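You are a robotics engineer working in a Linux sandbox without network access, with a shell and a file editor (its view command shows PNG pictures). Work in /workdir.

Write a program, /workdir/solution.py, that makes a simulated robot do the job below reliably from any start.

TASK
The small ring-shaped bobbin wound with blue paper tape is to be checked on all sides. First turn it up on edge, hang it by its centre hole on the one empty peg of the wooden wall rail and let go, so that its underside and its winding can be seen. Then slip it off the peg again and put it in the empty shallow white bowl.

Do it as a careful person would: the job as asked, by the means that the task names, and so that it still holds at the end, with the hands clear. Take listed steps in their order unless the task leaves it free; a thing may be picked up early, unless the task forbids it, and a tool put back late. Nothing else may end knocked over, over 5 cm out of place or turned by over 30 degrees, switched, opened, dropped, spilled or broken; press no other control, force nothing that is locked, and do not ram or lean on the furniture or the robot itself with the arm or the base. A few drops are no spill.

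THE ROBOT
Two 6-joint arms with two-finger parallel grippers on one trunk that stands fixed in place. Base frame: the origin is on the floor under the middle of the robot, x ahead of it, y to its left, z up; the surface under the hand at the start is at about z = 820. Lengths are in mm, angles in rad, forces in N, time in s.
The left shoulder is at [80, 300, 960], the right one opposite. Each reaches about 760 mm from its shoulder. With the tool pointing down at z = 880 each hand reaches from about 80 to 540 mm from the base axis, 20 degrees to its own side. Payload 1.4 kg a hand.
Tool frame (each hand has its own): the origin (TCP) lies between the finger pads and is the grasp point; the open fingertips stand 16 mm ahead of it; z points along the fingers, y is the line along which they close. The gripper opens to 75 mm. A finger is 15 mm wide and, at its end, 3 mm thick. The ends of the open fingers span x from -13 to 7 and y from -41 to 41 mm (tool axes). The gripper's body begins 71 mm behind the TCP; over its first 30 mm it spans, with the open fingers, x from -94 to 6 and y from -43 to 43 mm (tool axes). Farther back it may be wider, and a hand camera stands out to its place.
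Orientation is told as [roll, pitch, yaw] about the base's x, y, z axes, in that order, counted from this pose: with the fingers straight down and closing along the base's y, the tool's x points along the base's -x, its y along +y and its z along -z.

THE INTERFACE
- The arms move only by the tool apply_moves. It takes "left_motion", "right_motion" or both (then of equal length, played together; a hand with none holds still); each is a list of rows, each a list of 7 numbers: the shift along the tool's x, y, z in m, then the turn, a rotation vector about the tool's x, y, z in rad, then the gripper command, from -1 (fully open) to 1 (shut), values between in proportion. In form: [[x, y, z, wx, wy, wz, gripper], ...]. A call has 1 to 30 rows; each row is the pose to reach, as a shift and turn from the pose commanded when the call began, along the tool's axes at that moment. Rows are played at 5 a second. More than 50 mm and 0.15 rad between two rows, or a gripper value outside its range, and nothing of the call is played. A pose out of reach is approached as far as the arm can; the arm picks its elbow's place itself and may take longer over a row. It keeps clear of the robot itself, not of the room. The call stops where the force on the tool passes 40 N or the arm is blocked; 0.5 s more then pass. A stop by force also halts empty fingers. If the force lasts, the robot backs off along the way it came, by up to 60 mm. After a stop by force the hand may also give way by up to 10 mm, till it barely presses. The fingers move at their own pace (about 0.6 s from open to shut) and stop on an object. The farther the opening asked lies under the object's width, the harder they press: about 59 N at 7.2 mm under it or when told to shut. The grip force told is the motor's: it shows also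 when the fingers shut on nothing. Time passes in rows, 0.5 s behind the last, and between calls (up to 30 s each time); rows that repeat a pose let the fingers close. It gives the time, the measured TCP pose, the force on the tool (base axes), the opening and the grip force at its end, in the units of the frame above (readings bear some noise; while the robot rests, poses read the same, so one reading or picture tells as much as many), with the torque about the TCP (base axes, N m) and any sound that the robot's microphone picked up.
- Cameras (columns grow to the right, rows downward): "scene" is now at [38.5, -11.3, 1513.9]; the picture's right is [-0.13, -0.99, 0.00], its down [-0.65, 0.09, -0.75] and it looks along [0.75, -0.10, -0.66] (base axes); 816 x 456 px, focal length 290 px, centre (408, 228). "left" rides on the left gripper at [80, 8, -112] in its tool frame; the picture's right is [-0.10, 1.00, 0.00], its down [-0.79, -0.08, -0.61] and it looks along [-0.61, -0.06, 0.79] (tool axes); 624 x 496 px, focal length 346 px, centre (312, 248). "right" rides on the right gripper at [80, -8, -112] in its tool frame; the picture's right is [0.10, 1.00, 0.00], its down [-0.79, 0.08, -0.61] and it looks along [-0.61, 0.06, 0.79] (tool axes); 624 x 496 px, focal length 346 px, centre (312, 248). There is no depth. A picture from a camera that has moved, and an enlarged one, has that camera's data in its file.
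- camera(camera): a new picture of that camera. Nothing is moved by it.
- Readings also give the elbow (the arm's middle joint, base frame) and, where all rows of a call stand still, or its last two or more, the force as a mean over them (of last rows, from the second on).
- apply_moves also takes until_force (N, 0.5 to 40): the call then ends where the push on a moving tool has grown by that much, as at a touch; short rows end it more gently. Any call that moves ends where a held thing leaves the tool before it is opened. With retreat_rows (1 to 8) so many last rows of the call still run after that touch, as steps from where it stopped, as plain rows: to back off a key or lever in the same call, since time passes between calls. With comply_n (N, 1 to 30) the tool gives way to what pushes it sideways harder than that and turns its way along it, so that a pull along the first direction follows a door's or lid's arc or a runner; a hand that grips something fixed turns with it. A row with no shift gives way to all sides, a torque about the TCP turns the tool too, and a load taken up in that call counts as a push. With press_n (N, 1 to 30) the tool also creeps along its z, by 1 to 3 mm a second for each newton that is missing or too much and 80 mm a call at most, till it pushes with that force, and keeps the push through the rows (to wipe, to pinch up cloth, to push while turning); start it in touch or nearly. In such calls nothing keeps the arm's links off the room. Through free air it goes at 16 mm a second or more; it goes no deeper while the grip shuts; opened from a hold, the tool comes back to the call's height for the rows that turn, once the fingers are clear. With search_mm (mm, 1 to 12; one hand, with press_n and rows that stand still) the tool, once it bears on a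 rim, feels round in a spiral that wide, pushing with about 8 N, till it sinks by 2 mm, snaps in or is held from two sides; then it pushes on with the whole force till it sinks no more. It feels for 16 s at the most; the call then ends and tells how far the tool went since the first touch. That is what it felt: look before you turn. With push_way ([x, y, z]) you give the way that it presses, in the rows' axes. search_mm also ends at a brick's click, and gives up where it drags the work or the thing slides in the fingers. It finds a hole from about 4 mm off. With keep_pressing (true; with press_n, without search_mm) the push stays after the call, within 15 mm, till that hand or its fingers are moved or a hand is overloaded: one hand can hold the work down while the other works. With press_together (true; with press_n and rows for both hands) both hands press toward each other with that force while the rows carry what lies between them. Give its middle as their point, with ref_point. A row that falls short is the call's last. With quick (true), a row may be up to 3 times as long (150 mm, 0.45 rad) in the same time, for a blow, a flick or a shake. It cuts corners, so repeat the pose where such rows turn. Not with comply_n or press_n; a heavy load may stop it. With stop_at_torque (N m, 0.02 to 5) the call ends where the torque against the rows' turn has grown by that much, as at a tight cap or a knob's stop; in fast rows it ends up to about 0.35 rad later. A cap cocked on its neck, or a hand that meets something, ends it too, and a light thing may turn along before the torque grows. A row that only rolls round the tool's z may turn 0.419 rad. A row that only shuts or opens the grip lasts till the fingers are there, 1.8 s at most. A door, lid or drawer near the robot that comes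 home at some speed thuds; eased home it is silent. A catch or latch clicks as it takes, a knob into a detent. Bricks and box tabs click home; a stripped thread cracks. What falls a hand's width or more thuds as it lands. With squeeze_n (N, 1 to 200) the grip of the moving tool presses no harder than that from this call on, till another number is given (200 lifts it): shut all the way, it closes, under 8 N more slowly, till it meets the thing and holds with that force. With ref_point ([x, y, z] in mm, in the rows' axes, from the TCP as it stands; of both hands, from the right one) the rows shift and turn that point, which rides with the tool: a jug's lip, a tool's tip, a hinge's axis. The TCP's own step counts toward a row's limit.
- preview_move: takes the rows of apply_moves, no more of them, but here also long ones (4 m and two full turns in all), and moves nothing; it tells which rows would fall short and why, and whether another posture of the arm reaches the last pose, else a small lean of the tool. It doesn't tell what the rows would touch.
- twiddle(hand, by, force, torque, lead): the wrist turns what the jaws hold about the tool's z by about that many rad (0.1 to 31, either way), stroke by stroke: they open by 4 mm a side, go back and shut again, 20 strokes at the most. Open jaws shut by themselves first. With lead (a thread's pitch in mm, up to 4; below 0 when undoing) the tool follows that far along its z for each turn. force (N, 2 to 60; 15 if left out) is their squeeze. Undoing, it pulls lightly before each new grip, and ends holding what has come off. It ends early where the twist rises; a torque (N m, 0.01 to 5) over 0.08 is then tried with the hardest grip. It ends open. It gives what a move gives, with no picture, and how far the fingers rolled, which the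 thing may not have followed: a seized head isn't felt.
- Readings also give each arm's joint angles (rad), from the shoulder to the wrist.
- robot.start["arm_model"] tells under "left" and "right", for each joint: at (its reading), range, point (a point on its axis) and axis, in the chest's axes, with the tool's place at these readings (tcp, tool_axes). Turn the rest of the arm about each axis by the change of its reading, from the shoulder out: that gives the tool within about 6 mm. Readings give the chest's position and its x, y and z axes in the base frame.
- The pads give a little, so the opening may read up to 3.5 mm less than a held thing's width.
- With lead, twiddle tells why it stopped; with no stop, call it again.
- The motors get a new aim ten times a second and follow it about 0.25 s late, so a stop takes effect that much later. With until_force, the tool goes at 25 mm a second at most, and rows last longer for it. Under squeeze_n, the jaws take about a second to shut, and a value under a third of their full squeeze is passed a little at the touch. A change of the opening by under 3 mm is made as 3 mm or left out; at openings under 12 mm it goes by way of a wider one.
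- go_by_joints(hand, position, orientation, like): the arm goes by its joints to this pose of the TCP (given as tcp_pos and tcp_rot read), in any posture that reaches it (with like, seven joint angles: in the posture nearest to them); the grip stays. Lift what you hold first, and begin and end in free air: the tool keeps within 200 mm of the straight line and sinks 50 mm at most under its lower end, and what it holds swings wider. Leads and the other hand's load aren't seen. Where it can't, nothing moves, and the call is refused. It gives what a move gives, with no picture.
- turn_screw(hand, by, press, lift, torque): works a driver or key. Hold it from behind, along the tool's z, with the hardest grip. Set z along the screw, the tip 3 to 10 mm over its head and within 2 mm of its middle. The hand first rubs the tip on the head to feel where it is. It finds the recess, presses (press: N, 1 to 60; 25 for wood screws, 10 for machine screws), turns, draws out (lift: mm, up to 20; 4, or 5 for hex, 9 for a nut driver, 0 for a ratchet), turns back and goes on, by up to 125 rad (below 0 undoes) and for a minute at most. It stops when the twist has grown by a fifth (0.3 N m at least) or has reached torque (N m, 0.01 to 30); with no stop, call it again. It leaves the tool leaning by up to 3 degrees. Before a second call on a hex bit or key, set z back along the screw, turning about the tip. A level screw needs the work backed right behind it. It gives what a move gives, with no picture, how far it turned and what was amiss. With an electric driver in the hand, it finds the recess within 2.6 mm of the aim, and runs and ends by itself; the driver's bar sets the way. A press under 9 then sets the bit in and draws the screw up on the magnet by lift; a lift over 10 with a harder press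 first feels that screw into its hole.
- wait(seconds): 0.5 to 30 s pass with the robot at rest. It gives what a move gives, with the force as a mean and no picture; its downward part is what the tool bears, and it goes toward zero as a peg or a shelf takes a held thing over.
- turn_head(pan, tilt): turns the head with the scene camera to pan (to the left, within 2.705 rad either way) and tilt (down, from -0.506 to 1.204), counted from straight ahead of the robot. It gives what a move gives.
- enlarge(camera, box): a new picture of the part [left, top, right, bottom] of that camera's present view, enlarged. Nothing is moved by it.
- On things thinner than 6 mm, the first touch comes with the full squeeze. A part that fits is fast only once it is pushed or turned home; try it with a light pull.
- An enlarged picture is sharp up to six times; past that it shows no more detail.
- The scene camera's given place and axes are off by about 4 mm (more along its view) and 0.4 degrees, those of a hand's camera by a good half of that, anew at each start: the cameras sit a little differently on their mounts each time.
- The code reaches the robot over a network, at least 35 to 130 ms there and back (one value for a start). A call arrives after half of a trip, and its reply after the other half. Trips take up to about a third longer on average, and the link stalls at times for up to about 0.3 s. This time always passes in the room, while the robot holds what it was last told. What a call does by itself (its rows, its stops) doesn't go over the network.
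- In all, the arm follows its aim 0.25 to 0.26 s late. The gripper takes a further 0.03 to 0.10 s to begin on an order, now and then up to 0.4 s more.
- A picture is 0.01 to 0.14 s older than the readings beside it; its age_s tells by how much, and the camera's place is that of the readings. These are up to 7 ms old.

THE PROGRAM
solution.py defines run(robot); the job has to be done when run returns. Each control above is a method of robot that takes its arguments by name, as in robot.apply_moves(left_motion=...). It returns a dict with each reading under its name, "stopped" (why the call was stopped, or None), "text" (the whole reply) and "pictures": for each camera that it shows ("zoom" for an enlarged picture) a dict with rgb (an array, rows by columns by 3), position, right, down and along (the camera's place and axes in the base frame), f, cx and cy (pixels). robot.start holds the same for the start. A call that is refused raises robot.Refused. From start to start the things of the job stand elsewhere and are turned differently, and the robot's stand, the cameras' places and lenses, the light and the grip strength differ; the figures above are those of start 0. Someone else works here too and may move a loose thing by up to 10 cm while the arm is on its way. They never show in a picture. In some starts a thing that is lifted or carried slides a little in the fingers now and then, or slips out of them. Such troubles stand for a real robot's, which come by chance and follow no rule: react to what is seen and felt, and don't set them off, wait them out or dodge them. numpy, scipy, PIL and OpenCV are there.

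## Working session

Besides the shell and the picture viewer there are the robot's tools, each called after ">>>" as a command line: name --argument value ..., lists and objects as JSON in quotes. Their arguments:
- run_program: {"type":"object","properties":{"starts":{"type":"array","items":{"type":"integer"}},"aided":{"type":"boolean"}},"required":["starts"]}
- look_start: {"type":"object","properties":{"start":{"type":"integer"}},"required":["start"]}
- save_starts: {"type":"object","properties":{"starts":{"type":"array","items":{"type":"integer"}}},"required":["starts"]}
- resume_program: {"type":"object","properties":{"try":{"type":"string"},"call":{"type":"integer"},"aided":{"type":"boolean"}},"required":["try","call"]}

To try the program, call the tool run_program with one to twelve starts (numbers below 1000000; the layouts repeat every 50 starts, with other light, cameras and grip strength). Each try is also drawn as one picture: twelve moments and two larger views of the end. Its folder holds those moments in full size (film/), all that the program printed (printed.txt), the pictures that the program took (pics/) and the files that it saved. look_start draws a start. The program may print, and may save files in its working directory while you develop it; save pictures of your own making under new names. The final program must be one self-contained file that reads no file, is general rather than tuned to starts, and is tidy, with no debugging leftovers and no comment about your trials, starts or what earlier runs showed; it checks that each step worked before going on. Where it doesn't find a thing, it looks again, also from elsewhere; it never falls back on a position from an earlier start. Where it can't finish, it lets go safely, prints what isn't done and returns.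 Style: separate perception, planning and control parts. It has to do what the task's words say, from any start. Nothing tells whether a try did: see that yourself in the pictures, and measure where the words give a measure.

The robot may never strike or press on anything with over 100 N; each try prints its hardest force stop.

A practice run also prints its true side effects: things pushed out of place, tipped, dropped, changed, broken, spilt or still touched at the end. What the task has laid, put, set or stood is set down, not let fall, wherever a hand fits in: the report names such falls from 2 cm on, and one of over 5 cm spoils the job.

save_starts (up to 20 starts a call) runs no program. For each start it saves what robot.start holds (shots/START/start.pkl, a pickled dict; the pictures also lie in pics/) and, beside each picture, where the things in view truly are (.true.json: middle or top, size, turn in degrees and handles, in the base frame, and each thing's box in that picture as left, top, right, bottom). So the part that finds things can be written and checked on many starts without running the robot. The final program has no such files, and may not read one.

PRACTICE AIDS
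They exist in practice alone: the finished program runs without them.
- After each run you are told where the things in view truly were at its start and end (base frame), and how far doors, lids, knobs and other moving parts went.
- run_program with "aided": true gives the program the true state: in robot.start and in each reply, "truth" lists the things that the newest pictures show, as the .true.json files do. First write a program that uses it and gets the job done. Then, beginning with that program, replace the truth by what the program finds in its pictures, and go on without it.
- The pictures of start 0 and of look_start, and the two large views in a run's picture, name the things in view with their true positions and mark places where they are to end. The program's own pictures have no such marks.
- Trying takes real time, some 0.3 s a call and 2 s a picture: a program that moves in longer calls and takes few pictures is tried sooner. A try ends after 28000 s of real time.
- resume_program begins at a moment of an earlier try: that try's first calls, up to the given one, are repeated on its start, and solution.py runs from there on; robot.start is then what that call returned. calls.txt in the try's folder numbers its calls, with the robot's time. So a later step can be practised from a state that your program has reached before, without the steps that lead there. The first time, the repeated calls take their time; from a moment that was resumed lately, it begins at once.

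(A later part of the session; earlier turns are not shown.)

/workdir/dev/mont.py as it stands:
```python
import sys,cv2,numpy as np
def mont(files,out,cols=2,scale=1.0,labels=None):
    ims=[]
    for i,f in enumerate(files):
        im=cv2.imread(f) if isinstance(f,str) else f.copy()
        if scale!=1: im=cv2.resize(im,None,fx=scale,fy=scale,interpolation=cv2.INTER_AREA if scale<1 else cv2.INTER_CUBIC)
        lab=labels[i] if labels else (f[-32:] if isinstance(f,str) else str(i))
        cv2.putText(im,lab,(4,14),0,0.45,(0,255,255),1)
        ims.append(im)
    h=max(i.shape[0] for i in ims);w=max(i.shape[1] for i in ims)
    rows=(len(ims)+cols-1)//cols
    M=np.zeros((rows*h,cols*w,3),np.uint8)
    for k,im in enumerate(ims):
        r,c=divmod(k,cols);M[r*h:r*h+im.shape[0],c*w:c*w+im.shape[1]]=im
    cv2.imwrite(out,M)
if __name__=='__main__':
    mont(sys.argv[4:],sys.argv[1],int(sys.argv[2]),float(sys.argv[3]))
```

```bash
cd /workdir/dev; cat p5_planning.py p6_control.py
```

```text
# ======================================================================================
# Planning
# ======================================================================================

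GRASP_OPENING = 64.0
BOWL_OPENING = 55.0
TIP_CLEARANCE = 2.5            # fingertips stay this far short of the bobbin's far face
EASY_PITCH = 22 * DEG          # the wedge-shaped fingers stand upright at this pitch
STEEPEST_PITCH = 46 * DEG      # beyond it the hand camera comes near the top
HANG_DEPTH = -45.0             # where along the peg the bobbin is left, from the board
HANG_DROP = HOLE_RADIUS - PEG_RADIUS


class Setback(Exception):
    """A step did not work out; the job goes on from what is then seen."""


class Kinematics:
    """The left arm's joints, from the model that the robot tells."""

    def __init__(self, start):
        model = start["arm_model"]["left"]
        chest = Pose(np.array(start["chest position"], float), np.array(start["chest axes"], float).T)
        self.real = np.linalg.norm(model["axis"], axis=1) > 0.5
        self.home = np.array(model["at"])[self.real]
        self.limits = np.array(model["range"])[self.real].T
        self.points = chest.apply(np.array(model["point"])[self.real])
        self.axes = unit(np.array(model["axis"])[self.real] @ chest.R.T)
        tool_axes = turn(turn_vector(np.array(model["tool_axes"]).T))
        self.tool = chest @ Pose(np.array(model["tcp"], float), tool_axes)
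        self.span = np.linalg.norm(np.diff(self.points[1:4], axis=0), axis=1).sum()

    def forward(self, joints):
        """The tool's pose, and a point on and the direction of each joint's axis."""
        link, points, axes = Pose(np.zeros(3), np.eye(3)), [], []
        for point, axis, angle in zip(self.points, self.axes, joints - self.home):
            points.append(link.apply(point))
            axes.append(link.R @ axis)
            link = link.turned(turn(angle * axes[-1]), points[-1])
        return link @ self.tool, np.array(points), np.array(axes)

    def solve(self, pose, joints):
        """The joint angles, from these on, that come nearest to a pose."""
        for _ in range(40):
            tool, points, axes = self.forward(joints)
            error = np.r_[pose.p - tool.p, 250 * turn_vector(pose.R @ tool.R.T)]
            if np.linalg.norm(error) < 0.05:
                break
            jacobian = np.c_[np.cross(axes, tool.p - points), 250 * axes].T
            change = np.linalg.solve(jacobian.T @ jacobian + 100 * np.eye(6), jacobian.T @ error)
            change *= min(1.0, 0.4 / max(np.abs(change).max(), 1e-9))
            joints = np.clip(joints + change, self.limits[0] + 0.03, self.limits[1] - 0.03)
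        return joints

    def reaches(self, pose, spare):
        """Whether the arm gets to a pose with this much of its span to spare."""
        tool, points, _ = self.forward(self.solve(pose, self.home))
        distance, angle = tool.gap(pose)
        stretch = np.linalg.norm(points[3] - points[1])
        return distance < 1 and angle < 0.01 and stretch < self.span - spare

    def bearing(self, place):
        """The direction in which a place lies from the shoulder."""
        return np.arctan2(*(place - self.points[0])[1::-1])


def attitude(yaw, pitch):
    """Tool axes with the fingers closing level, pitched forward from straight down."""
    return turn(yaw * Z) @ turn(-pitch * Y) @ TOOL_DOWN


def pitch_of(axes):
    """The pitch of tool axes whose fingers close level."""
    return np.arctan2(-axes[2, 0], -axes[2, 2])


def pinch(bobbin, axes):
    """The tool pose, with these axes, that holds the bobbin across its winding by the fingertips."""
    onward = axes.T @ bobbin.R[:, 2]
    onward = unit(onward * [1, 0, 1]) * np.sign(onward[2])
    pad = np.array([0.0, 0.0, 9.5])
    reach = np.max((FINGER_EDGE * [1, 0, 1]) @ onward) - BOBBIN_HALF_WIDTH + TIP_CLEARANCE
    return Pose(bobbin.p - axes @ (pad + (reach - pad @ onward) * onward), axes)


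def slant_of(held):
    """The pitch at which a bobbin that is held so, in the tool's frame, would be level."""
    axis = held.R[:, 2] * np.sign(held.R[2, 2])
    return np.arctan2(axis[0], axis[2])


def carrying(held, place, axes):
    """The tool pose, with these axes, that brings the held bobbin's middle to a place."""
    return Pose(place - axes @ held.p, axes)


def gripper_points(opening):
    """Points on the outside of the fingers and the hand camera, in the tool's frame."""
    share = np.linspace(0, 1, 9)[:, None, None]
    tip, base = np.array([[6, 3, 16], [0, 3, 16], [-6, 3, 16]]), np.array([[7, 25, -56], [-35, 25, -56], [-80, 15, -56]])
    finger = (tip + share * (base - tip)).reshape(-1, 3)
    camera = [[80 + x, 8 + y, -112 + z] for x in (-16, 16) for y in (-16, 16) for z in (-16, 16)]
    return np.vstack([finger_points(finger, 1, opening), finger_points(finger, -1, opening), camera])


def bowl_clearance(tool, bowl):
    """How far the open gripper stays outside the bowl."""
    points = tool.apply(gripper_points(GRASP_OPENING)) - bowl.p
    radius = BOWL_RADIUS + 0.4 * np.minimum(points[:, 2], 0)
    return np.min(np.maximum(np.linalg.norm(points[:, :2], axis=1) - radius, points[:, 2]))


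def plan_pick(arm, bobbin, bowl):
    """Tool axes for taking the lying bobbin: in reach, clear of the bowl, and as easy as may be."""
    bearing = arm.kinematics.bearing(bobbin.p)
    normal = bobbin.R[:, 2] * np.sign(bobbin.R[2, 2])
    options = []
    for swing in np.arange(-60, 61, 10) * DEG:
        for pitch in np.arange(1, STEEPEST_PITCH / DEG + 1, 3) * DEG:
            axes = attitude(bearing + swing, pitch)
            closing = axes[:, 1]
            axes = turn_between(closing, unit(closing - (closing @ normal) * normal)) @ axes
            grasp = pinch(bobbin, axes)
            squeeze = max(0.0, 14 - bowl_clearance(grasp, bowl)) if bowl else 0.0
            slant = np.arccos(np.clip(-axes[:, 2] @ normal, -1, 1))
            cost = (0.3 * abs(swing) + abs(pitch - EASY_PITCH) + abs(slant - EASY_PITCH)
                    + 4 * abs(closing @ normal) + 0.08 * squeeze)
            options.append((cost, grasp))
    options.sort(key=lambda option: option[0])
    for spare in (14, 5):
        for _, grasp in options[:120]:
            if arm.reaches(grasp, spare) and arm.reaches(grasp.shifted(30 * Z), spare - 4):
                return grasp.R
    raise Setback("the bobbin lies out of reach")


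def nearest_pitch(arm, wish, low, high, poses_at):
    """The pitch nearest to the wish at which the arm reaches all of poses_at(pitch)."""
    pitches = sorted(np.r_[np.clip(wish, low, high), np.arange(low, high + 1e-6, 2 * DEG)],
                     key=lambda pitch: abs(pitch - wish))
    for spare in (12, 4):
        for pitch in pitches:
            if all(arm.reaches(pose, spare) for pose in poses_at(pitch)):
                return pitch
    raise Setback("the place is out of reach")


def plan_at_peg(arm, peg, slant):
    """Tool axes for working at the peg, with the bobbin as near to upright as reach allows."""
    yaw = np.arctan2(peg.R[1, 0], peg.R[0, 0])
    deepest = peg.apply([HANG_DEPTH - 8, 0, 0])
    return attitude(yaw, nearest_pitch(arm, np.pi / 2 + slant, 85 * DEG, 124 * DEG,
                                       lambda pitch: [Pose(deepest, attitude(yaw, pitch))]))


def plan_at_bowl(arm, bowl, slant):
    """Tool axes for working in the bowl, with the bobbin as near to level as reach allows."""
    yaw = arm.kinematics.bearing(bowl.p)
    return attitude(yaw, nearest_pitch(arm, slant, 5 * DEG, STEEPEST_PITCH + 4 * DEG, lambda pitch: [
        Pose(bowl.p + height * Z, attitude(yaw, pitch)) for height in (-15, 10)]))


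def plan_hover(arm, pose):
    """This pose, or if it is out of reach the nearest one to it that is pitched further or drawn in."""
    bearing = arm.kinematics.bearing(pose.p)
    outward = np.array([np.cos(bearing), np.sin(bearing), 0.0])
    for back in np.arange(0, 200, 8):
        if arm.reaches(pose.shifted(-back * outward), 8):
            return pose.shifted(-back * outward)
    for pitch in np.arange(5, 45, 5) * DEG:
        leaning = pose.turned(turn(pitch * np.cross(outward, Z)), pose.p)
        if arm.reaches(leaning, 8):
            return leaning
    raise Setback("no way to get over the place")


# ======================================================================================
# Control
# ======================================================================================

TRAVEL_STEP = 20.0             # mm a row, on average
FINE_STEP = 6.0
SQUEEZE = 15.0                 # N
JOINT_LAG = np.array([4.0, 11.0, 9.0, 7.0, 4.0, 5.0]) * 1e-3   # what friction holds a joint back by


class Arm:
    """The left arm with its gripper and hand camera.

    Poses given to and told by it have the orientation that the hand truly has, as far as the hand
    camera has shown: skew turns the tool's read axes into the true ones.
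    """

    def __init__(self, robot):
        self.robot = robot
        self.kinematics = Kinematics(robot.start)
        self.reply = robot.start
        self.skew = np.eye(3)
        self.command = self.reading
        self.grip = -1.0
        self.lag = {1: JOINT_LAG.copy(), -1: -JOINT_LAG}
        first = robot.start["pictures"].get("left") or robot.camera(camera="left")["pictures"]["left"]
        self.mount = self.reading.inverse() @ View(first).camera

    @property
    def reading(self):
        axes = Rotation.from_euler("xyz", self.reply["left_tcp_rot"]).as_matrix() @ TOOL_DOWN
        return Pose(np.array(self.reply["left_tcp_pos"], float), axes)

    @property
    def pose(self):
        return Pose(self.reading.p, self.reading.R @ self.skew)

    @property
    def opening(self):
        return float(self.reply["left_grip_width"])

    @property
    def gripping(self):
        """Whether the shut fingers stand as far apart as the bobbin is wide."""
        return self.grip > 0.9 and abs(self.opening - 2 * BOBBIN_RADIUS + 1.5) < 5.5

    def as_read(self, pose):
        return Pose(pose.p, pose.R @ self.skew.T)

    def reaches(self, pose, spare):
        return self.kinematics.reaches(self.as_read(pose), spare)

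    def joints(self, pose):
        return self.kinematics.solve(pose, np.array(self.reply["left_joint angles"])[self.kinematics.real])

    def look(self):
        """A hand camera view, and the mask of the gripper in it."""
        view = View(self.robot.camera(camera="left")["pictures"]["left"])
        view.camera = self.pose @ self.mount
        return view, hand_mask(view, self.pose, self.opening)

    def calibrate(self):
        """Correct the camera's place on the gripper by where it shows the fingertips."""
        view, _ = self.look()
        fit = search(view, fingers_shape(self.opening), Belief(self.pose, 2.5, 0.002), slack=2, finalists=2)
        if fit.support > 0.6:
            self.mount = fit.pose.inverse() @ view.camera
        return fit.support > 0.6

    def straighten(self, seen, rotation):
        """Take up a turn that puts the hand camera's world right, and apply it to a seen pose."""
        self.skew = self.reading.R.T @ rotation @ self.pose.R
        return seen.turned(rotation, self.reading.p)

    def play(self, commands, **options):
        """Command these poses, a row each."""
        for first in range(0, len(commands), 30):
            part = commands[first:first + 30]
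            steps = [self.command.inverse() @ command for command in part]
            rows = [[*map(float, step.p / 1000), *map(float, turn_vector(step.R)), self.grip]
                    for step in steps]
            self.reply = self.robot.apply_moves(left_motion=rows, **options)
            self.command = part[-1]
            if self.reply["stopped"]:
                self.command = self.reading
                self.lag = {1: JOINT_LAG.copy(), -1: -JOINT_LAG}
                raise Setback(f"the move was stopped: {self.reply['stopped']}")

    def glide(self, target, step):
        """Go straight to a pose. Each joint is commanded ahead by its friction's lag."""
        start, target = self.reading, self.as_read(target)
        distance, angle = start.gap(target)
        count = int(max(2, np.ceil(distance / step), np.ceil(angle / 0.06)))
        joints = turning_point = self.joints(start)
        lead = self.joints(self.command) - joints
        heading = np.zeros(len(joints))
        commands = [self.command]
        for share in np.arange(1, count + 1) / count:
            joints = self.kinematics.solve(start.towards(target, share ** 2 * (3 - 2 * share)), joints)
            ahead = joints - turning_point
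            heading = np.where(np.abs(ahead) > 0.002, np.sign(ahead), heading)
            turning_point = np.where(heading * ahead > 0, joints, turning_point)
            lead = np.select([heading > 0, heading < 0], [self.lag[1], self.lag[-1]], lead)
            command, last = self.kinematics.forward(joints + lead)[0], commands[-1]
            parts = int(np.ceil(max(np.divide(last.gap(command), (45.0, 0.14)).max(), 1e-6)))
            commands += [last.towards(command, part / parts) for part in range(1, parts + 1)]
        self.play(commands[1:] + commands[-1:])
        lag = np.clip(self.joints(self.command) - self.joints(self.reading), -0.03, 0.03)
        for way in (1, -1):
            self.lag[way] = np.where(heading == way, lag, self.lag[way])

    def move(self, target, step=TRAVEL_STEP, within=None):
        """Go to a pose, and with within (mm) make up for what the arm falls short."""
        self.glide(target, step)
        for _ in range(2 if within else 0):
            if self.pose.gap(target)[0] <= within:
                break
            self.glide(target, FINE_STEP)
        if self.pose.gap(target)[0] > (8 if within else 25):
            raise Setback("the arm did not get to its place")

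    def open(self, width):
        self.grip = float(np.clip(1 - 2 * width / FULL_OPENING, -1, 1))
        self.play([self.command] * 3)

    def shut(self):
        self.grip = 1.0
        self.play([self.command] * 6, squeeze_n=SQUEEZE)

    def rest(self, seconds):
        self.reply = self.robot.wait(seconds=seconds)


class Head:
    """The scene camera."""

    def __init__(self, robot):
        self.robot = robot
        self.view = None

    def look(self, pan, tilt):
        self.robot.turn_head(pan=float(np.clip(pan, -2.6, 2.6)), tilt=float(np.clip(tilt, -0.45, 1.2)))
        self.view = View(self.robot.camera(camera="scene")["pictures"]["scene"])
        return self.view

    def sweep(self, tilt):
        """Views ahead and then to either side."""
        for pan, nod in ((0.3, 0.0), (0.8, 0.0), (-0.4, 0.0), (0.3, 0.3), (0.3, -0.3)):
            yield self.look(pan, tilt + nod)

    def close_up(self, place, radius):
        """An enlarged view of the room within a radius of a place."""
        view = self.view
        distance = view.camera.inverse().apply(place)[2]
        half = view.size / view.size[0] * max(view.f * radius / max(distance, 1.0), view.size[0] / 12)
        half = np.minimum(half, view.size / 2)
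        middle = np.clip(view.project(place), half, view.size - half)
        box = [int(round(edge)) for edge in np.r_[middle - half, middle + half]]
        return View(self.robot.enlarge(camera="scene", box=box)["pictures"]["zoom"])
```

```bash
cd /workdir/dev; cat p7_job.py wrap.py build.py lib.py
```

```text
# ======================================================================================
# The job
# ======================================================================================

ATTEMPTS = 8
SAFE_HEIGHT = TOP_HEIGHT + 170


class Job:
    """The steps of the job, each checked by the cameras before the next begins."""

    def __init__(self, robot):
        self.arm = Arm(robot)
        self.head = Head(robot)
        self.calibrated = False
        self.rail = None           # the rail's pose, as last seen
        self.peg_place = None      # where along the rail the empty peg is
        self.bowl = None
        self.held = None           # the bobbin's pose in the tool's frame
        self.has_hung = False
        self.in_bowl = False

    @property
    def peg(self):
        return self.rail @ upright(self.peg_place * Y)

    # ---- looking with the head ----

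    def find_rail(self):
        for view in self.head.sweep(0.55):
            for guess in rail_guesses(view):
                rough = fit_rail_on_wall(view, guess)
                if rough is None:
                    continue
                close = self.head.close_up(rough.p, 1.25 * BOARD_HALF_LENGTH)
                rail = fit_rail_on_wall(close, rough, slack=4)
                place = empty_peg(close, rail) if rail else None
                if place is not None:
                    self.rail, self.peg_place = rail, place
                    return
        raise Setback("the rail's empty peg was not seen")

    def find_bowl(self):
        for view in self.head.sweep(0.9):
            for spot in bowl_spots(view):
                bowl = fit_bowl_on_top(self.head.close_up(spot, 230), spot)
                if bowl:
                    self.bowl = bowl
                    return
        raise Setback("the bowl was not seen")

    def find_bobbin(self):
        for view in self.head.sweep(0.9):
            for spot in blue_spots(view)[:4]:
                bobbin = fit_loose_bobbin(self.head.close_up(spot, 100), spot)
                if bobbin:
                    return bobbin
        raise Setback("the bobbin was not seen")

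    # ---- looking with the hand ----

    def see_lying(self, expected, doubt):
        """The lying bobbin. Its known axis tells how the hand truly stands."""
        view, hidden = self.arm.look()
        pivot = self.arm.pose.p
        fit = search(view, bobbin_shape, Belief(expected, 6 * doubt, 0.025 * doubt, pivot), hidden, finalists=3)
        if not is_bobbin(view, fit, hidden):
            for spot in blue_spots(view, expected.p[2])[:3]:
                fit = search(view, bobbin_shape, Belief(Pose(spot, expected.R), 10, 0.05, pivot), hidden, finalists=3)
                if is_bobbin(view, fit, hidden):
                    break
            else:
                raise Setback("the bobbin is not under the hand")
        print("lying", fit.pose.p - expected.p, fit.support)  # DEV
        return self.arm.straighten(fit.pose, turn_between(fit.pose.R[:, 2], expected.R[:, 2]))

    def see_held(self, view, hidden):
        """Measure how the bobbin sits in the fingers, and give the mask of all the hand hides."""
        if not self.arm.gripping:
            raise Setback("the bobbin is not in the fingers")
        tool = self.arm.pose
        for doubt in (1, 3):
            fit = search(view, bobbin_shape, Belief(tool @ self.held, 3 * doubt, 0.08 * doubt), hidden, finalists=3)
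            if is_bobbin(view, fit, hidden):
                self.held = tool.inverse() @ fit.pose
                print("held", self.held.p, slant_of(self.held) / DEG, fit.support, self.arm.opening)  # DEV
                return hidden | view.hull(bobbin_solid(fit.pose), 4)
        raise Setback("the held bobbin was not seen")

    def see_rail(self, view, hidden, doubt):
        """Place the rail against the hand. Its known axes tell how the hand truly stands."""
        belief = Belief(self.rail, 4 * doubt, 0.02 * doubt, self.arm.pose.p)
        fit = search(view, rail_shape, belief, hidden)
        print("rail", fit.pose.apply(self.peg_place * Y + PEG_TIP) - self.peg.apply(PEG_TIP), turn_vector(fit.pose.R @ self.rail.R.T) / DEG, fit.support, fit.count)  # DEV
        if fit.support < 0.55 or fit.count < 50:
            raise Setback("the hand camera did not see the rail")
        self.rail = self.arm.straighten(fit.pose, self.rail.R @ fit.pose.R.T)
        view.camera = self.arm.pose @ self.arm.mount

    def see_held_at_peg(self, doubt=1.0):
        """Where the held bobbin's middle is in the peg's frame."""
        view, hidden = self.arm.look()
        self.see_rail(view, self.see_held(view, hidden), doubt)
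        place = self.peg.inverse().apply(self.arm.pose.apply(self.held.p))
        print("at peg", place)  # DEV
        return place

    def see_hanging(self, doubt=1.0):
        """The bobbin, if it hangs on the peg."""
        view, hidden = self.arm.look()
        expected = Pose(np.array([HANG_DEPTH, 0.0, -HANG_DROP]), turn_between(Z, X))
        blue = cv2.dilate((view.coolness > 0.25).astype(np.uint8), np.ones((7, 7))).astype(bool)
        self.see_rail(view, hidden | blue, doubt)
        fit = search(view, bobbin_shape, Belief(self.peg @ expected, (12, 4, 4), 0.12), hidden, finalists=4)
        place = self.peg.inverse().apply(fit.pose.p)
        print("hanging", place, self.peg.R.T @ fit.pose.R[:, 2], fit.support)  # DEV
        if is_bobbin(view, fit, hidden) and place[0] > PEG_TIP[0] and np.hypot(*place[1:]) < HANG_DROP + 5:
            return fit.pose
        return None

    def see_bowl(self, doubt):
        """Place the bowl against the hand that holds the bobbin."""
        view, hidden = self.arm.look()
        hidden = self.see_held(view, hidden)
        fit = search(view, bowl_shape, Belief(self.bowl, 5 * doubt, 0.025 * doubt, self.arm.pose.p), hidden)
        print("bowl", fit.pose.p - self.bowl.p, turn_vector(fit.pose.R @ self.bowl.R.T) / DEG, fit.support, fit.count)  # DEV
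        if fit.support < 0.55 or fit.count < 40:
            raise Setback("the bowl is not under the hand")
        self.bowl = self.arm.straighten(fit.pose, turn_between(fit.pose.R[:, 2], Z))

    # ---- moving ----

    def travel(self, target):
        """Go to a pose in free air, rising first where the way leads over the furniture's things."""
        arm = self.arm
        if arm.pose.p[2] < target.p[2] - 40 or arm.pose.p[2] < TOP_HEIGHT + 90:
            rise = max(0.0, min(SAFE_HEIGHT - 50, max(target.p[2], TOP_HEIGHT + 110)) - arm.pose.p[2])
            if rise > 10:
                arm.move(plan_hover(arm, arm.pose.shifted(rise * Z)))
        elif target.p[2] < SAFE_HEIGHT < arm.pose.p[2]:
            arm.move(plan_hover(arm, target.shifted((SAFE_HEIGHT - target.p[2]) * Z)))
        arm.move(target)

    def take(self, bobbin):
        """Shut the fingers on the bobbin between them."""
        self.held = self.arm.pose.inverse() @ bobbin
        self.arm.shut()
        self.see_held(*self.arm.look())

    # ---- the steps ----

    def pick_up(self):
        """Take the bobbin from where it lies."""
        arm = self.arm
        bobbin = self.find_bobbin()
        print("head bobbin", bobbin.p, bobbin.R[:, 2])  # DEV
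        if abs(bobbin.R[2, 2]) > np.cos(10 * DEG):
            bobbin = upright(bobbin.p)
        axes = plan_pick(arm, bobbin, self.bowl)
        self.travel(plan_hover(arm, pinch(bobbin, axes).shifted(75 * Z)))
        self.calibrated = self.calibrated or arm.calibrate()
        arm.open(GRASP_OPENING)
        bobbin = self.see_lying(bobbin, 2.5)
        for _ in range(4):
            axes = plan_pick(arm, bobbin, self.bowl)
            above = pinch(bobbin, axes).shifted(30 * Z)
            if np.linalg.norm((above.p - arm.pose.p)[:2]) > 25:
                arm.move(plan_hover(arm, above.shifted(45 * Z)))
            arm.move(above, within=3)
            bobbin = self.see_lying(bobbin, 1.0)
            if np.linalg.norm((pinch(bobbin, axes).p - arm.pose.p)[:2]) < 6:
                break
        else:
            raise Setback("the hand did not settle over the bobbin")
        for _ in range(4):
            arm.move(pinch(bobbin, axes), FINE_STEP, within=1.5)
            bobbin = self.see_lying(bobbin, 1.0)
            off = np.linalg.norm(pinch(bobbin, axes).p - arm.pose.p)
            print("pick off", pinch(bobbin, axes).p - arm.pose.p, pitch_of(axes) / DEG)  # DEV
            if off < 2.5 or off > 12:
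                break
        if off > 4:
            raise Setback("the bobbin is not between the fingers")
        self.take(bobbin)
        arm.move(arm.pose.shifted(30 * Z), FINE_STEP)
        self.see_held(*arm.look())

    def bring_to(self, place, axes, tolerance):
        """Move the held bobbin's middle to a place in the peg's frame, till it is seen there."""
        for _ in range(4):
            self.arm.move(carrying(self.held, self.peg.apply(place), axes), FINE_STEP, within=2)
            off = np.linalg.norm(self.see_held_at_peg() - place)
            if off < tolerance:
                return
            if off > 20:
                break
        raise Setback("the bobbin did not get to its place at the peg")

    def hang(self):
        """Turn the held bobbin up on edge, thread it on the peg, let go and see that it hangs."""
        arm = self.arm
        self.travel(carrying(self.held, self.peg.apply(PEG_TIP + [-55, 0, -35]), plan_at_peg(arm, self.peg, 15 * DEG)))
        self.see_held_at_peg(3.0)
        axes = plan_at_peg(arm, self.peg, slant_of(self.held))
        self.bring_to(PEG_TIP + [-22, 0, -1], axes, 2.5)
        self.bring_to(PEG_BEND + [-2, 0, 3], axes, 4.0)
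        self.bring_to(np.array([HANG_DEPTH, 0, -2]), axes, 5.0)
        self.bring_to(np.array([HANG_DEPTH, 0, -HANG_DROP + 0.5]), axes, 3.0)
        arm.open(GRASP_OPENING)
        self.held = None
        arm.move(arm.pose.shifted(self.peg.R @ [-45, 0, 0]), FINE_STEP)
        arm.move(arm.pose.shifted(self.peg.R @ [-45, 0, -25]))
        arm.rest(3.0)
        if not self.see_hanging(1.5):
            raise Setback("the bobbin does not hang on the peg")
        self.has_hung = True
        print("The bobbin hangs free on the peg.")

    def take_off(self):
        """Take the hanging bobbin and slip it off the peg."""
        arm = self.arm
        slant = pitch_of(plan_at_bowl(arm, self.bowl, EASY_PITCH))
        axes = plan_at_peg(arm, self.peg, slant)
        bobbin = self.see_hanging()
        for back, tolerance in ((35, 4.0), (0, 2.5)):
            for _ in range(4):
                if bobbin is None:
                    raise Setback("the bobbin does not hang on the peg")
                arm.move(pinch(bobbin, axes).shifted(self.peg.R @ [-back, 0, 0]), FINE_STEP, within=2)
                bobbin = self.see_hanging()
                if bobbin and pinch(bobbin, axes).shifted(self.peg.R @ [-back, 0, 0]).gap(arm.pose)[0] < tolerance:
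                    break
            else:
                raise Setback("the hand did not settle at the hanging bobbin")
        self.take(bobbin)
        depth = self.see_held_at_peg()[0]
        self.bring_to(np.array([depth, 0, 0]), axes, 4.0)
        self.bring_to(PEG_BEND + [-2, 0, 3], axes, 4.0)
        arm.move(carrying(self.held, self.peg.apply(PEG_TIP + [-35, 0, 0]), axes), FINE_STEP)
        self.see_held(*arm.look())

    def put_in_bowl(self):
        """Set the held bobbin down on the bowl's floor, let go and see that it lies there."""
        arm = self.arm
        self.find_bowl()
        print("head bowl", self.bowl.p)  # DEV
        axes = plan_at_bowl(arm, self.bowl, slant_of(self.held))
        self.travel(plan_hover(arm, carrying(self.held, self.bowl.p + 50 * Z, axes)))
        self.see_bowl(2.5)
        axes = plan_at_bowl(arm, self.bowl, slant_of(self.held))
        for height, tolerance in ((15.0, 4.0), (None, 2.5)):
            for _ in range(4):
                if height is None:
                    lean = abs(slant_of(self.held) - pitch_of(axes))
                    place = (-BOWL_DEPTH + 1 + BOBBIN_HALF_WIDTH * np.cos(lean) + BOBBIN_RADIUS * np.sin(lean)) * Z
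                else:
                    place = height * Z
                arm.move(carrying(self.held, self.bowl.p + place, axes), FINE_STEP, within=2)
                self.see_bowl(1.0)
                off = arm.pose.apply(self.held.p) - self.bowl.p - place
                print("bowl off", off, pitch_of(axes) / DEG)  # DEV
                if np.linalg.norm(off) < tolerance:
                    break
            else:
                if np.linalg.norm(off) > 2.5 * tolerance:
                    raise Setback("the bobbin did not get to its place in the bowl")
        arm.open(BOWL_OPENING)
        self.held = None
        arm.move(plan_hover(arm, arm.pose.shifted(45 * Z)), FINE_STEP)
        self.stand_clear()
        self.find_bowl()
        bobbin = self.find_bobbin()
        print("end", bobbin.p - self.bowl.p, bobbin.R[:, 2])  # DEV
        self.in_bowl = np.linalg.norm((bobbin.p - self.bowl.p)[:2]) < BOWL_RADIUS - 20

    def stand_clear(self):
        """Take the hand up and to its own side, out of the head camera's way."""
        shoulder = self.arm.kinematics.points[0]
        self.travel(Pose(np.array([shoulder[0] + 340, shoulder[1] + 60, SAFE_HEIGHT]), attitude(0.15, 35 * DEG)))

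    def do(self):
        self.find_rail()
        print("head peg", self.peg.apply([-35, 0, 4]))  # DEV
        self.find_bowl()
        self.pick_up()
        self.hang()
        self.take_off()
        self.put_in_bowl()
        print("done", self.in_bowl)


def run(robot):
    Job(robot).do()

import json as _json, time as _time
np.set_printoptions(precision=1,suppress=True,linewidth=200)
_run=run
class _Log:
    def __init__(s,r): s.r=r; s.start=r.start; s.Refused=r.Refused; s.n=0; s.f=open('log.jsonl','w')
    def __getattr__(s,name):
        def call(**k):
            r=getattr(s.r,name)(**k); s.n+=1
            tr=[t for t in r.get('truth',[]) if 'tape roll' in t['name']]
            s.f.write(_json.dumps(dict(n=s.n,name=name,args=k,r={a:b for a,b in r.items() if a.startswith('left') or a=='clock'},stopped=r['stopped'],truth=tr),default=lambda o:o.tolist())+'\n'); s.f.flush()
            if r['stopped']: print('   STOP',s.n,r['text'].split('\n')[0:1],r['stopped'],[k for k in r if not k.startswith(('left','right','chest','head')) and k not in('stopped','text','clock','truth','pictures')])
            if name=='camera' and k['camera']=='left': print(f'[{s.n}]',*[(t['centre'],t.get('tilt')) for t in tr],end=' ')
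            return r
        return call
def run(robot):
    t=_time.time()
    try: _run(_Log(robot))
    finally: print('\nreal',round(_time.time()-t),'cpu',round(_time.process_time()))
import sys,glob
src=''.join(open(f).read() for f in sorted(glob.glob('/workdir/dev/p[0-9]_*.py')))
if 'dev' in sys.argv: src+=open('/workdir/dev/wrap.py').read()
else: src=''.join(l for l in src.splitlines(True) if not l.rstrip().endswith('# DEV'))
compile(src,'solution.py','exec'); open('/workdir/solution.py','w').write(src)
import glob,json,os,pickle,sys,types
import numpy as np, cv2
np.set_printoptions(precision=2,suppress=True,linewidth=200)
def source(): return ''.join(open(f).read() for f in sorted(glob.glob('/workdir/dev/p[0-9]_*.py')))
S=types.ModuleType('S'); sys.modules['S']=S; exec(compile(source(),'src','exec'),S.__dict__)
def pic(path):
    path=path.replace('.png','')
    p=json.load(open(path+'.json')); p['rgb']=cv2.imread(path+'.png')[...,::-1]; return S.View(p)
def start(s):
    d=pickle.load(open(f'/workdir/shots/{s}/start.pkl','rb'))
    T={}
    for x in json.load(open(f'/workdir/shots/{s}/pics/000_scene.true.json'))['things']:
        if x['name'] not in T or 'top' in x: T[x['name']]=x
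    return d,dict(ring=np.array(T['paper tape roll']['centre']),peg=np.array(T['fourth tape peg']['top']),bowl=np.array(T['bead dish']['top']))
def tool(r): return S.Pose(np.array(r['left_tcp_pos']),S.Rotation.from_euler('xyz',r['left_tcp_rot']).as_matrix()@S.TOOL_DOWN)
def draw(view,items,k=1,hidden=None,crop=None):
    im=cv2.resize(view.rgb[...,::-1].astype(np.uint8),None,fx=k,fy=k,interpolation=cv2.INTER_CUBIC)
    if hidden is not None:
        m=cv2.resize(hidden.astype(np.uint8),None,fx=k,fy=k,interpolation=cv2.INTER_NEAREST); cv2.drawContours(im,cv2.findContours(m,cv2.RETR_LIST,cv2.CHAIN_APPROX_NONE)[0],-1,(255,128,0),1)
    allp=[]
    for shape,pose in items:
        _,px,n,c=S.trace(view,shape,pose,hidden)
        if not len(px): continue
        off,st=S.nearest_edges(view,px,n,c,2); allp.append(px)
        for p,o,s in zip(px,off,st):
            cv2.circle(im,tuple(np.rint(((p+.5)*k-.5)*8).astype(int)),8,(0,255,0) if s>.5 and abs(o)<1.5 else (0,0,255),-1,shift=3)
    if crop and allp:
        px=np.vstack(allp); lo=np.maximum(px.min(0)-crop,0)*k; hi=(px.max(0)+crop)*k
        im=np.ascontiguousarray(im[int(lo[1]):int(hi[1]),int(lo[0]):int(hi[0])])
    return im
from mont import mont
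```

```bash
cd /workdir; ls runs runs/006_start3 runs/006_start3/film; cat runs/006_start3/printed.txt | cut -c1-260; cat dev/mont.py dev/t_dims.py
```

```text
runs:
003_start0
004_start0
005_start3
006_start3

runs/006_start3:
calls.txt
film
film.png
log.jsonl
pics
printed.txt
solution.py

runs/006_start3/film:
00_0s.png
01_1s.png
02_7s.png
03_12s.png
04_17s.png
05_23s.png
06_38s.png
07_44s.png
08_50s.png
09_56s.png
10_68s.png
11_70s.png
head peg [ 755.6  344.  1120.5]
head bobbin [476.1  85.7 826. ] [-0. -0.  1.]
[12] ([469.0, 87.0, 827.0], 0) [14] ([469.0, 87.0, 827.0], 0) lying [-2.6  6.5 -1.4] 0.9685601006578557
[16] ([469.0, 87.0, 827.0], 0) lying [-0.1 -0.9  0.3] 0.963317249191168
[18] ([469.0, 87.0, 827.0], 0) lying [-0.2 -0.5  0.6] 0.9637399353515643
pick off [ 0.1 -0.2 -0.6] 22.0
[20] ([469.0, 87.0, 828.0], 0) held [-1.  -0.2 13.3] 22.006638459843295 0.9419458334032996 43.7
[22] ([467.0, 88.0, 852.0], 1) held [-0.6 -0.1 12.9] 22.1721776651914 0.9282129372209845 43.7
[25] ([644.0, 344.0, 1096.0], 82) ([753.0, 455.0, 1104.0], 90) ([753.0, 565.0, 1104.0], 90) held [-1.9 -0.2 14.5] 21.14589596294918 0.94717066703914 42.5
rail [  9.2  -0.4 -12.5] [ 4.7 -4.2 -0.9] 0.8333567849210374 224
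at peg [-145.    -0.9   -7.5]
[28] ([685.0, 347.0, 1108.0], 93) ([753.0, 455.0, 1104.0], 90) ([753.0, 565.0, 1104.0], 90) ([753.0, 675.0, 1104.0], 90) held [-1.6 -0.2 14. ] 21.73763878288077 0.9510805576573665 42.5
rail [-4.1 -1.1  7.7] [-0.1  3.9  0.7] 0.8894522705928084 154
at peg [-98.8   2.   -2.8]
[32] ([679.0, 346.0, 1119.0], 89) ([753.0, 455.0, 1104.0], 90) ([753.0, 565.0, 1104.0], 90) ([753.0, 675.0, 1104.0], 90) held [-1.6 -0.2 14. ] 21.789586159691346 0.9481759719931845 42.5
rail [-0.5 -3.1  1. ] [-0.2  0.2 -0.3] 0.8599465008290487 154
at peg [-104.1    1.2    6.9]
[36] ([712.0, 344.0, 1113.0], 88) ([753.0, 455.0, 1104.0], 90) ([753.0, 565.0, 1104.0], 90) ([753.0, 675.0, 1104.0], 90) held [-1.6 -0.2 14.1] 21.91907224503546 0.9465358935631523 42.5
rail [-0.5 -0.6  0.5] [-0.   0.2  0.2] 0.8766377729270668 148
at peg [-70.7  -1.2   1. ]
[39] ([738.0, 344.0, 1111.0], 89) ([753.0, 455.0, 1104.0], 90) ([753.0, 565.0, 1104.0], 90) ([753.0, 675.0, 1104.0], 90) held [-1.9 -0.3 14.6] 21.95499229972183 0.8815274440606028 42.5
rail [-1.2  2.9 -0.2] [0.2 0.8 0.2] 0.833328870956574 138
at peg [-43.6  -1.9  -0.6]
[43] ([737.0, 345.0, 1104.0], 88) ([753.0, 455.0, 1104.0], 90) ([753.0, 565.0, 1104.0], 90) ([753.0, 675.0, 1104.0], 90) held [-2.3 -0.3 15. ] 21.756753142960893 0.8820901204715456 42.2
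rail [ 0.3  0.5 -0.3] [ 0.1 -0.  -0.1] 0.8145076363102906 147
at peg [-44.7  -0.1  -7.4]
[47] ([736.0, 346.0, 1103.0], 88) ([753.0, 455.0, 1104.0], 90) ([753.0, 565.0, 1104.0], 90) ([753.0, 675.0, 1104.0], 90) held [-2.3 -0.3 14.9] 21.67875784697185 0.8824532096226537 42.2
rail [ 0.  -0.2  0.1] [-0.1  0.3  0. ] 0.8138773560564085 147
at peg [-45.4  -0.   -7.7]
[51] ([736.0, 346.0, 1104.0], 88) ([753.0, 455.0, 1104.0], 90) ([753.0, 565.0, 1104.0], 90) ([753.0, 675.0, 1104.0], 90) held [-2.4 -0.3 14.9] 21.6745835078522 0.8831179104021192 42.2
rail [ 0.1 -0.  -0.2] [ 0.   0.  -0.1] 0.8151749840925595 148
at peg [-45.2   0.1  -7.6]
[55] ([736.0, 346.0, 1104.0], 88) ([753.0, 455.0, 1104.0], 90) ([753.0, 565.0, 1104.0], 90) ([753.0, 675.0, 1104.0], 90) held [-2.4 -0.3 14.8] 21.71396266791421 0.8869248301924451 42.2
rail [-0.1 -0.4 -0.4] [0.1 0.1 0. ] 0.8049395427387318 147
at peg [-45.5  -0.1  -7.6]

real 91 cpu 13
Traceback (most recent call last):
  File "solution.py", line 1251, in run
    try: _run(_Log(robot))
         ~~~~^^^^^^^^^^^^^
  File "solution.py", line 1233, in run
    Job(robot).do()
    ~~~~~~~~~~~~~^^
  File "solution.py", line 1226, in do
    self.hang()
    ~~~~~~~~~^^
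  File "solution.py", line 1148, in hang
    self.bring_to(np.array([HANG_DEPTH, 0, -HANG_DROP + 0.5]), axes, 3.0)
    ~~~~~~~~~~~~~^^^^^^^^^^^^^^^^^^^^^^^^^^^^^^^^^^^^^^^^^^^^^^^^^^^^^^^^
  File "solution.py", line 1137, in bring_to
    raise Setback("the bobbin did not get to its place at the peg")
<run_path>.Setback: the bobbin did not get to its place at the peg
import sys,cv2,numpy as np
def mont(files,out,cols=2,scale=1.0,labels=None):
    ims=[]
    for i,f in enumerate(files):
        im=cv2.imread(f) if isinstance(f,str) else f.copy()
        if scale!=1: im=cv2.resize(im,None,fx=scale,fy=scale,interpolation=cv2.INTER_AREA if scale<1 else cv2.INTER_CUBIC)
        lab=labels[i] if labels else (f[-32:] if isinstance(f,str) else str(i))
        cv2.putText(im,lab,(4,14),0,0.45,(0,255,255),1)
        ims.append(im)
    h=max(i.shape[0] for i in ims);w=max(i.shape[1] for i in ims)
    rows=(len(ims)+cols-1)//cols
    M=np.zeros((rows*h,cols*w,3),np.uint8)
    for k,im in enumerate(ims):
        r,c=divmod(k,cols);M[r*h:r*h+im.shape[0],c*w:c*w+im.shape[1]]=im
    cv2.imwrite(out,M)
if __name__=='__main__':
    mont(sys.argv[4:],sys.argv[1],int(sys.argv[2]),float(sys.argv[3]))
from lib import *
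from scipy.optimize import least_squares
def joint(items,setp,m,msig,its=4):
    """items: (view, shape name, belief, hidden)"""
    m=np.array(m,float);m0=m.copy();setp(m)
    F=[S.search(v,sh,b,h) for v,sh,b,h in items]
    for it in range(its):
        obs=[];steps=[]
        for (v,sh,b,h),f in zip(items,F):
            eye=f.pose.inverse().apply(v.camera.p);o=sh(eye)
            px=v.project(f.pose.apply(o.points));keep=v.shows(px)
            if h is not None: keep&=~v.lookup(h,px)
            _,px,n,c=S.trace(v,sh,f.pose,h);off,st=S.nearest_edges(v,px,n,c,4 if it<2 else 2)
            obs.append((eye,keep,px+off[:,None]*n,n,st))
            w=S.turn_vector(f.pose.R@b.pose.R.T);steps.append(np.r_[f.pose.p-b.after(np.r_[0,0,0,w]).p,w])
        k=len(m)
        def res(x):
            setp(x[:k]);r=[(x[:k]-m0)/msig]
            for i,((v,sh,b,h),(eye,keep,q,n,st)) in enumerate(zip(items,obs)):
                e=x[k+6*i:k+6*i+6]; P=sh(eye).points
                if len(P)!=len(keep): P=np.resize(P,(len(keep),3))
                d=((v.project(b.after(e).apply(P[keep]))-q)*n).sum(1)
                r+=[np.sign(d)*np.sqrt(np.log1p(d*d))*st,e/b.spread]
            return np.concatenate(r)
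        x=least_squares(res,np.r_[m,np.ravel(steps)],x_scale='jac',max_nfev=10).x;m=x[:k];setp(m)
        F=[S.refine(v,sh,b,x[k+6*i:k+6*i+6],h,reaches=(2,)) for i,(v,sh,b,h) in enumerate(items)]
        print(m,np.array([f.support for f in F]))
    print(x[k:].reshape(-1,6)*[1,1,1,57.3,57.3,57.3])
    return F
def set_rail(m):
    S.BOARD_HALF_LENGTH,S.BOARD_HALF_HEIGHT,S.BOARD_THICKNESS=m[:3];S.PEG_PLACES=tuple(m[3]*np.array([-1.5,-.5,.5,1.5]));S.PEG_RADIUS=m[4]
    S.PEG_BEND=np.array([m[5],0,m[6]]);S.PEG_TIP=np.array([m[7],0,m[8]])
def set_ring(m): S.BOBBIN_RADIUS,S.BOBBIN_HALF_WIDTH,S.CORE_RADIUS=m
def set_bowl(m): S.BOWL_RADIUS,S.BOWL_RIM_WIDTH=m
if __name__=='__main__':
    A='../runs/004_start0/pics/';B='../runs/005_start3/pics/'
    items=[]
    for f,g in ((A+'007_zoom',(700,295,1119)),(A+'003_zoom',(700,295,1119)),(A+'002_zoom',(700,295,1119)),(B+'038_zoom',(750,345,1119)),(B+'037_left',(750,345,1119)),(B+'041_left',(750,345,1119)),(B+'045_left',(750,345,1119))):
        v=pic(f);hand='left' in f
        items.append((v,S.rail_shape,S.Belief(S.upright(np.add(g,[34,165,-4])),8 if hand else 3,.07 if hand else .006,v.camera.p),None))
    F=joint(items,set_rail,[220,25,15,110,4,-66,0,-80,8],np.full(9,5.))
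    mont([draw(it[0],[(it[1],f.pose)],1,crop=20) for it,f in zip(items,F)],'../view/b.png',2)
    items=[(pic(A+'001_zoom'),S.bobbin_shape,S.Belief(S.upright([435,49,827.5]),3,.006,pic(A+'001_zoom').camera.p),None),(pic(B+'015_zoom'),S.bobbin_shape,S.Belief(S.upright([469,87,827.5]),3,.006,pic(B+'015_zoom').camera.p),None)]
    for n in ('008','011','013'):
        v=pic(B+n+'_left');items.append((v,S.bobbin_shape,S.Belief(S.upright([469,87,827.5]),8,.07,v.camera.p),None))
    joint(items,set_ring,[22.5,7.5,17.2],np.full(3,2.))
```

```bash
cd /workdir/dev; python3 mont.py ../view/a.png 2 1.0 ../runs/006_start3/pics/025_left.png ../runs/006_start3/pics/032_left.png ../runs/006_start3/pics/039_left.png ../runs/006_start3/pics/047_left.png; ls ../runs/006_start3/pics | head -60
```

```text
000_left.json
000_left.png
000_right.json
000_right.png
000_scene.json
000_scene.png
002_scene.json
002_scene.png
003_zoom.json
003_zoom.png
005_scene.json
005_scene.png
006_zoom.json
006_zoom.png
008_scene.json
008_scene.png
009_zoom.json
009_zoom.png
013_left.json
013_left.png
015_left.json
015_left.png
017_left.json
017_left.png
020_left.json
020_left.png
022_left.json
022_left.png
025_left.json
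025_left.png
029_left.json
029_left.png
032_left.json
032_left.png
037_left.json
037_left.png
042_left.json
042_left.png
046_left.json
046_left.png
051_left.json
051_left.png
055_left.json
055_left.png
060_left.json
060_left.png
065_left.json
065_left.png[ WARN:0@0.039] global loadsave.cpp:275 findDecoder imread_('../runs/006_start3/pics/039_left.png'): can't open/read file: check file path/integrity
[ WARN:0@0.039] global loadsave.cpp:275 findDecoder imread_('../runs/006_start3/pics/047_left.png'): can't open/read file: check file path/integrity
Traceback (most recent call last):
  File "/workdir/dev/mont.py", line 17, in <module>
    mont(sys.argv[4:],sys.argv[1],int(sys.argv[2]),float(sys.argv[3]))
    ~~~~^^^^^^^^^^^^^^^^^^^^^^^^^^^^^^^^^^^^^^^^^^^^^^^^^^^^^^^^^^^^^^
  File "/workdir/dev/mont.py", line 10, in mont
    h=max(i.shape[0] for i in ims);w=max(i.shape[1] for i in ims)
  File "/workdir/dev/mont.py", line 10, in <genexpr>
    h=max(i.shape[0] for i in ims);w=max(i.shape[1] for i in ims)
          ^^^^^^^
AttributeError: 'NoneType' object has no attribute 'shape'
```

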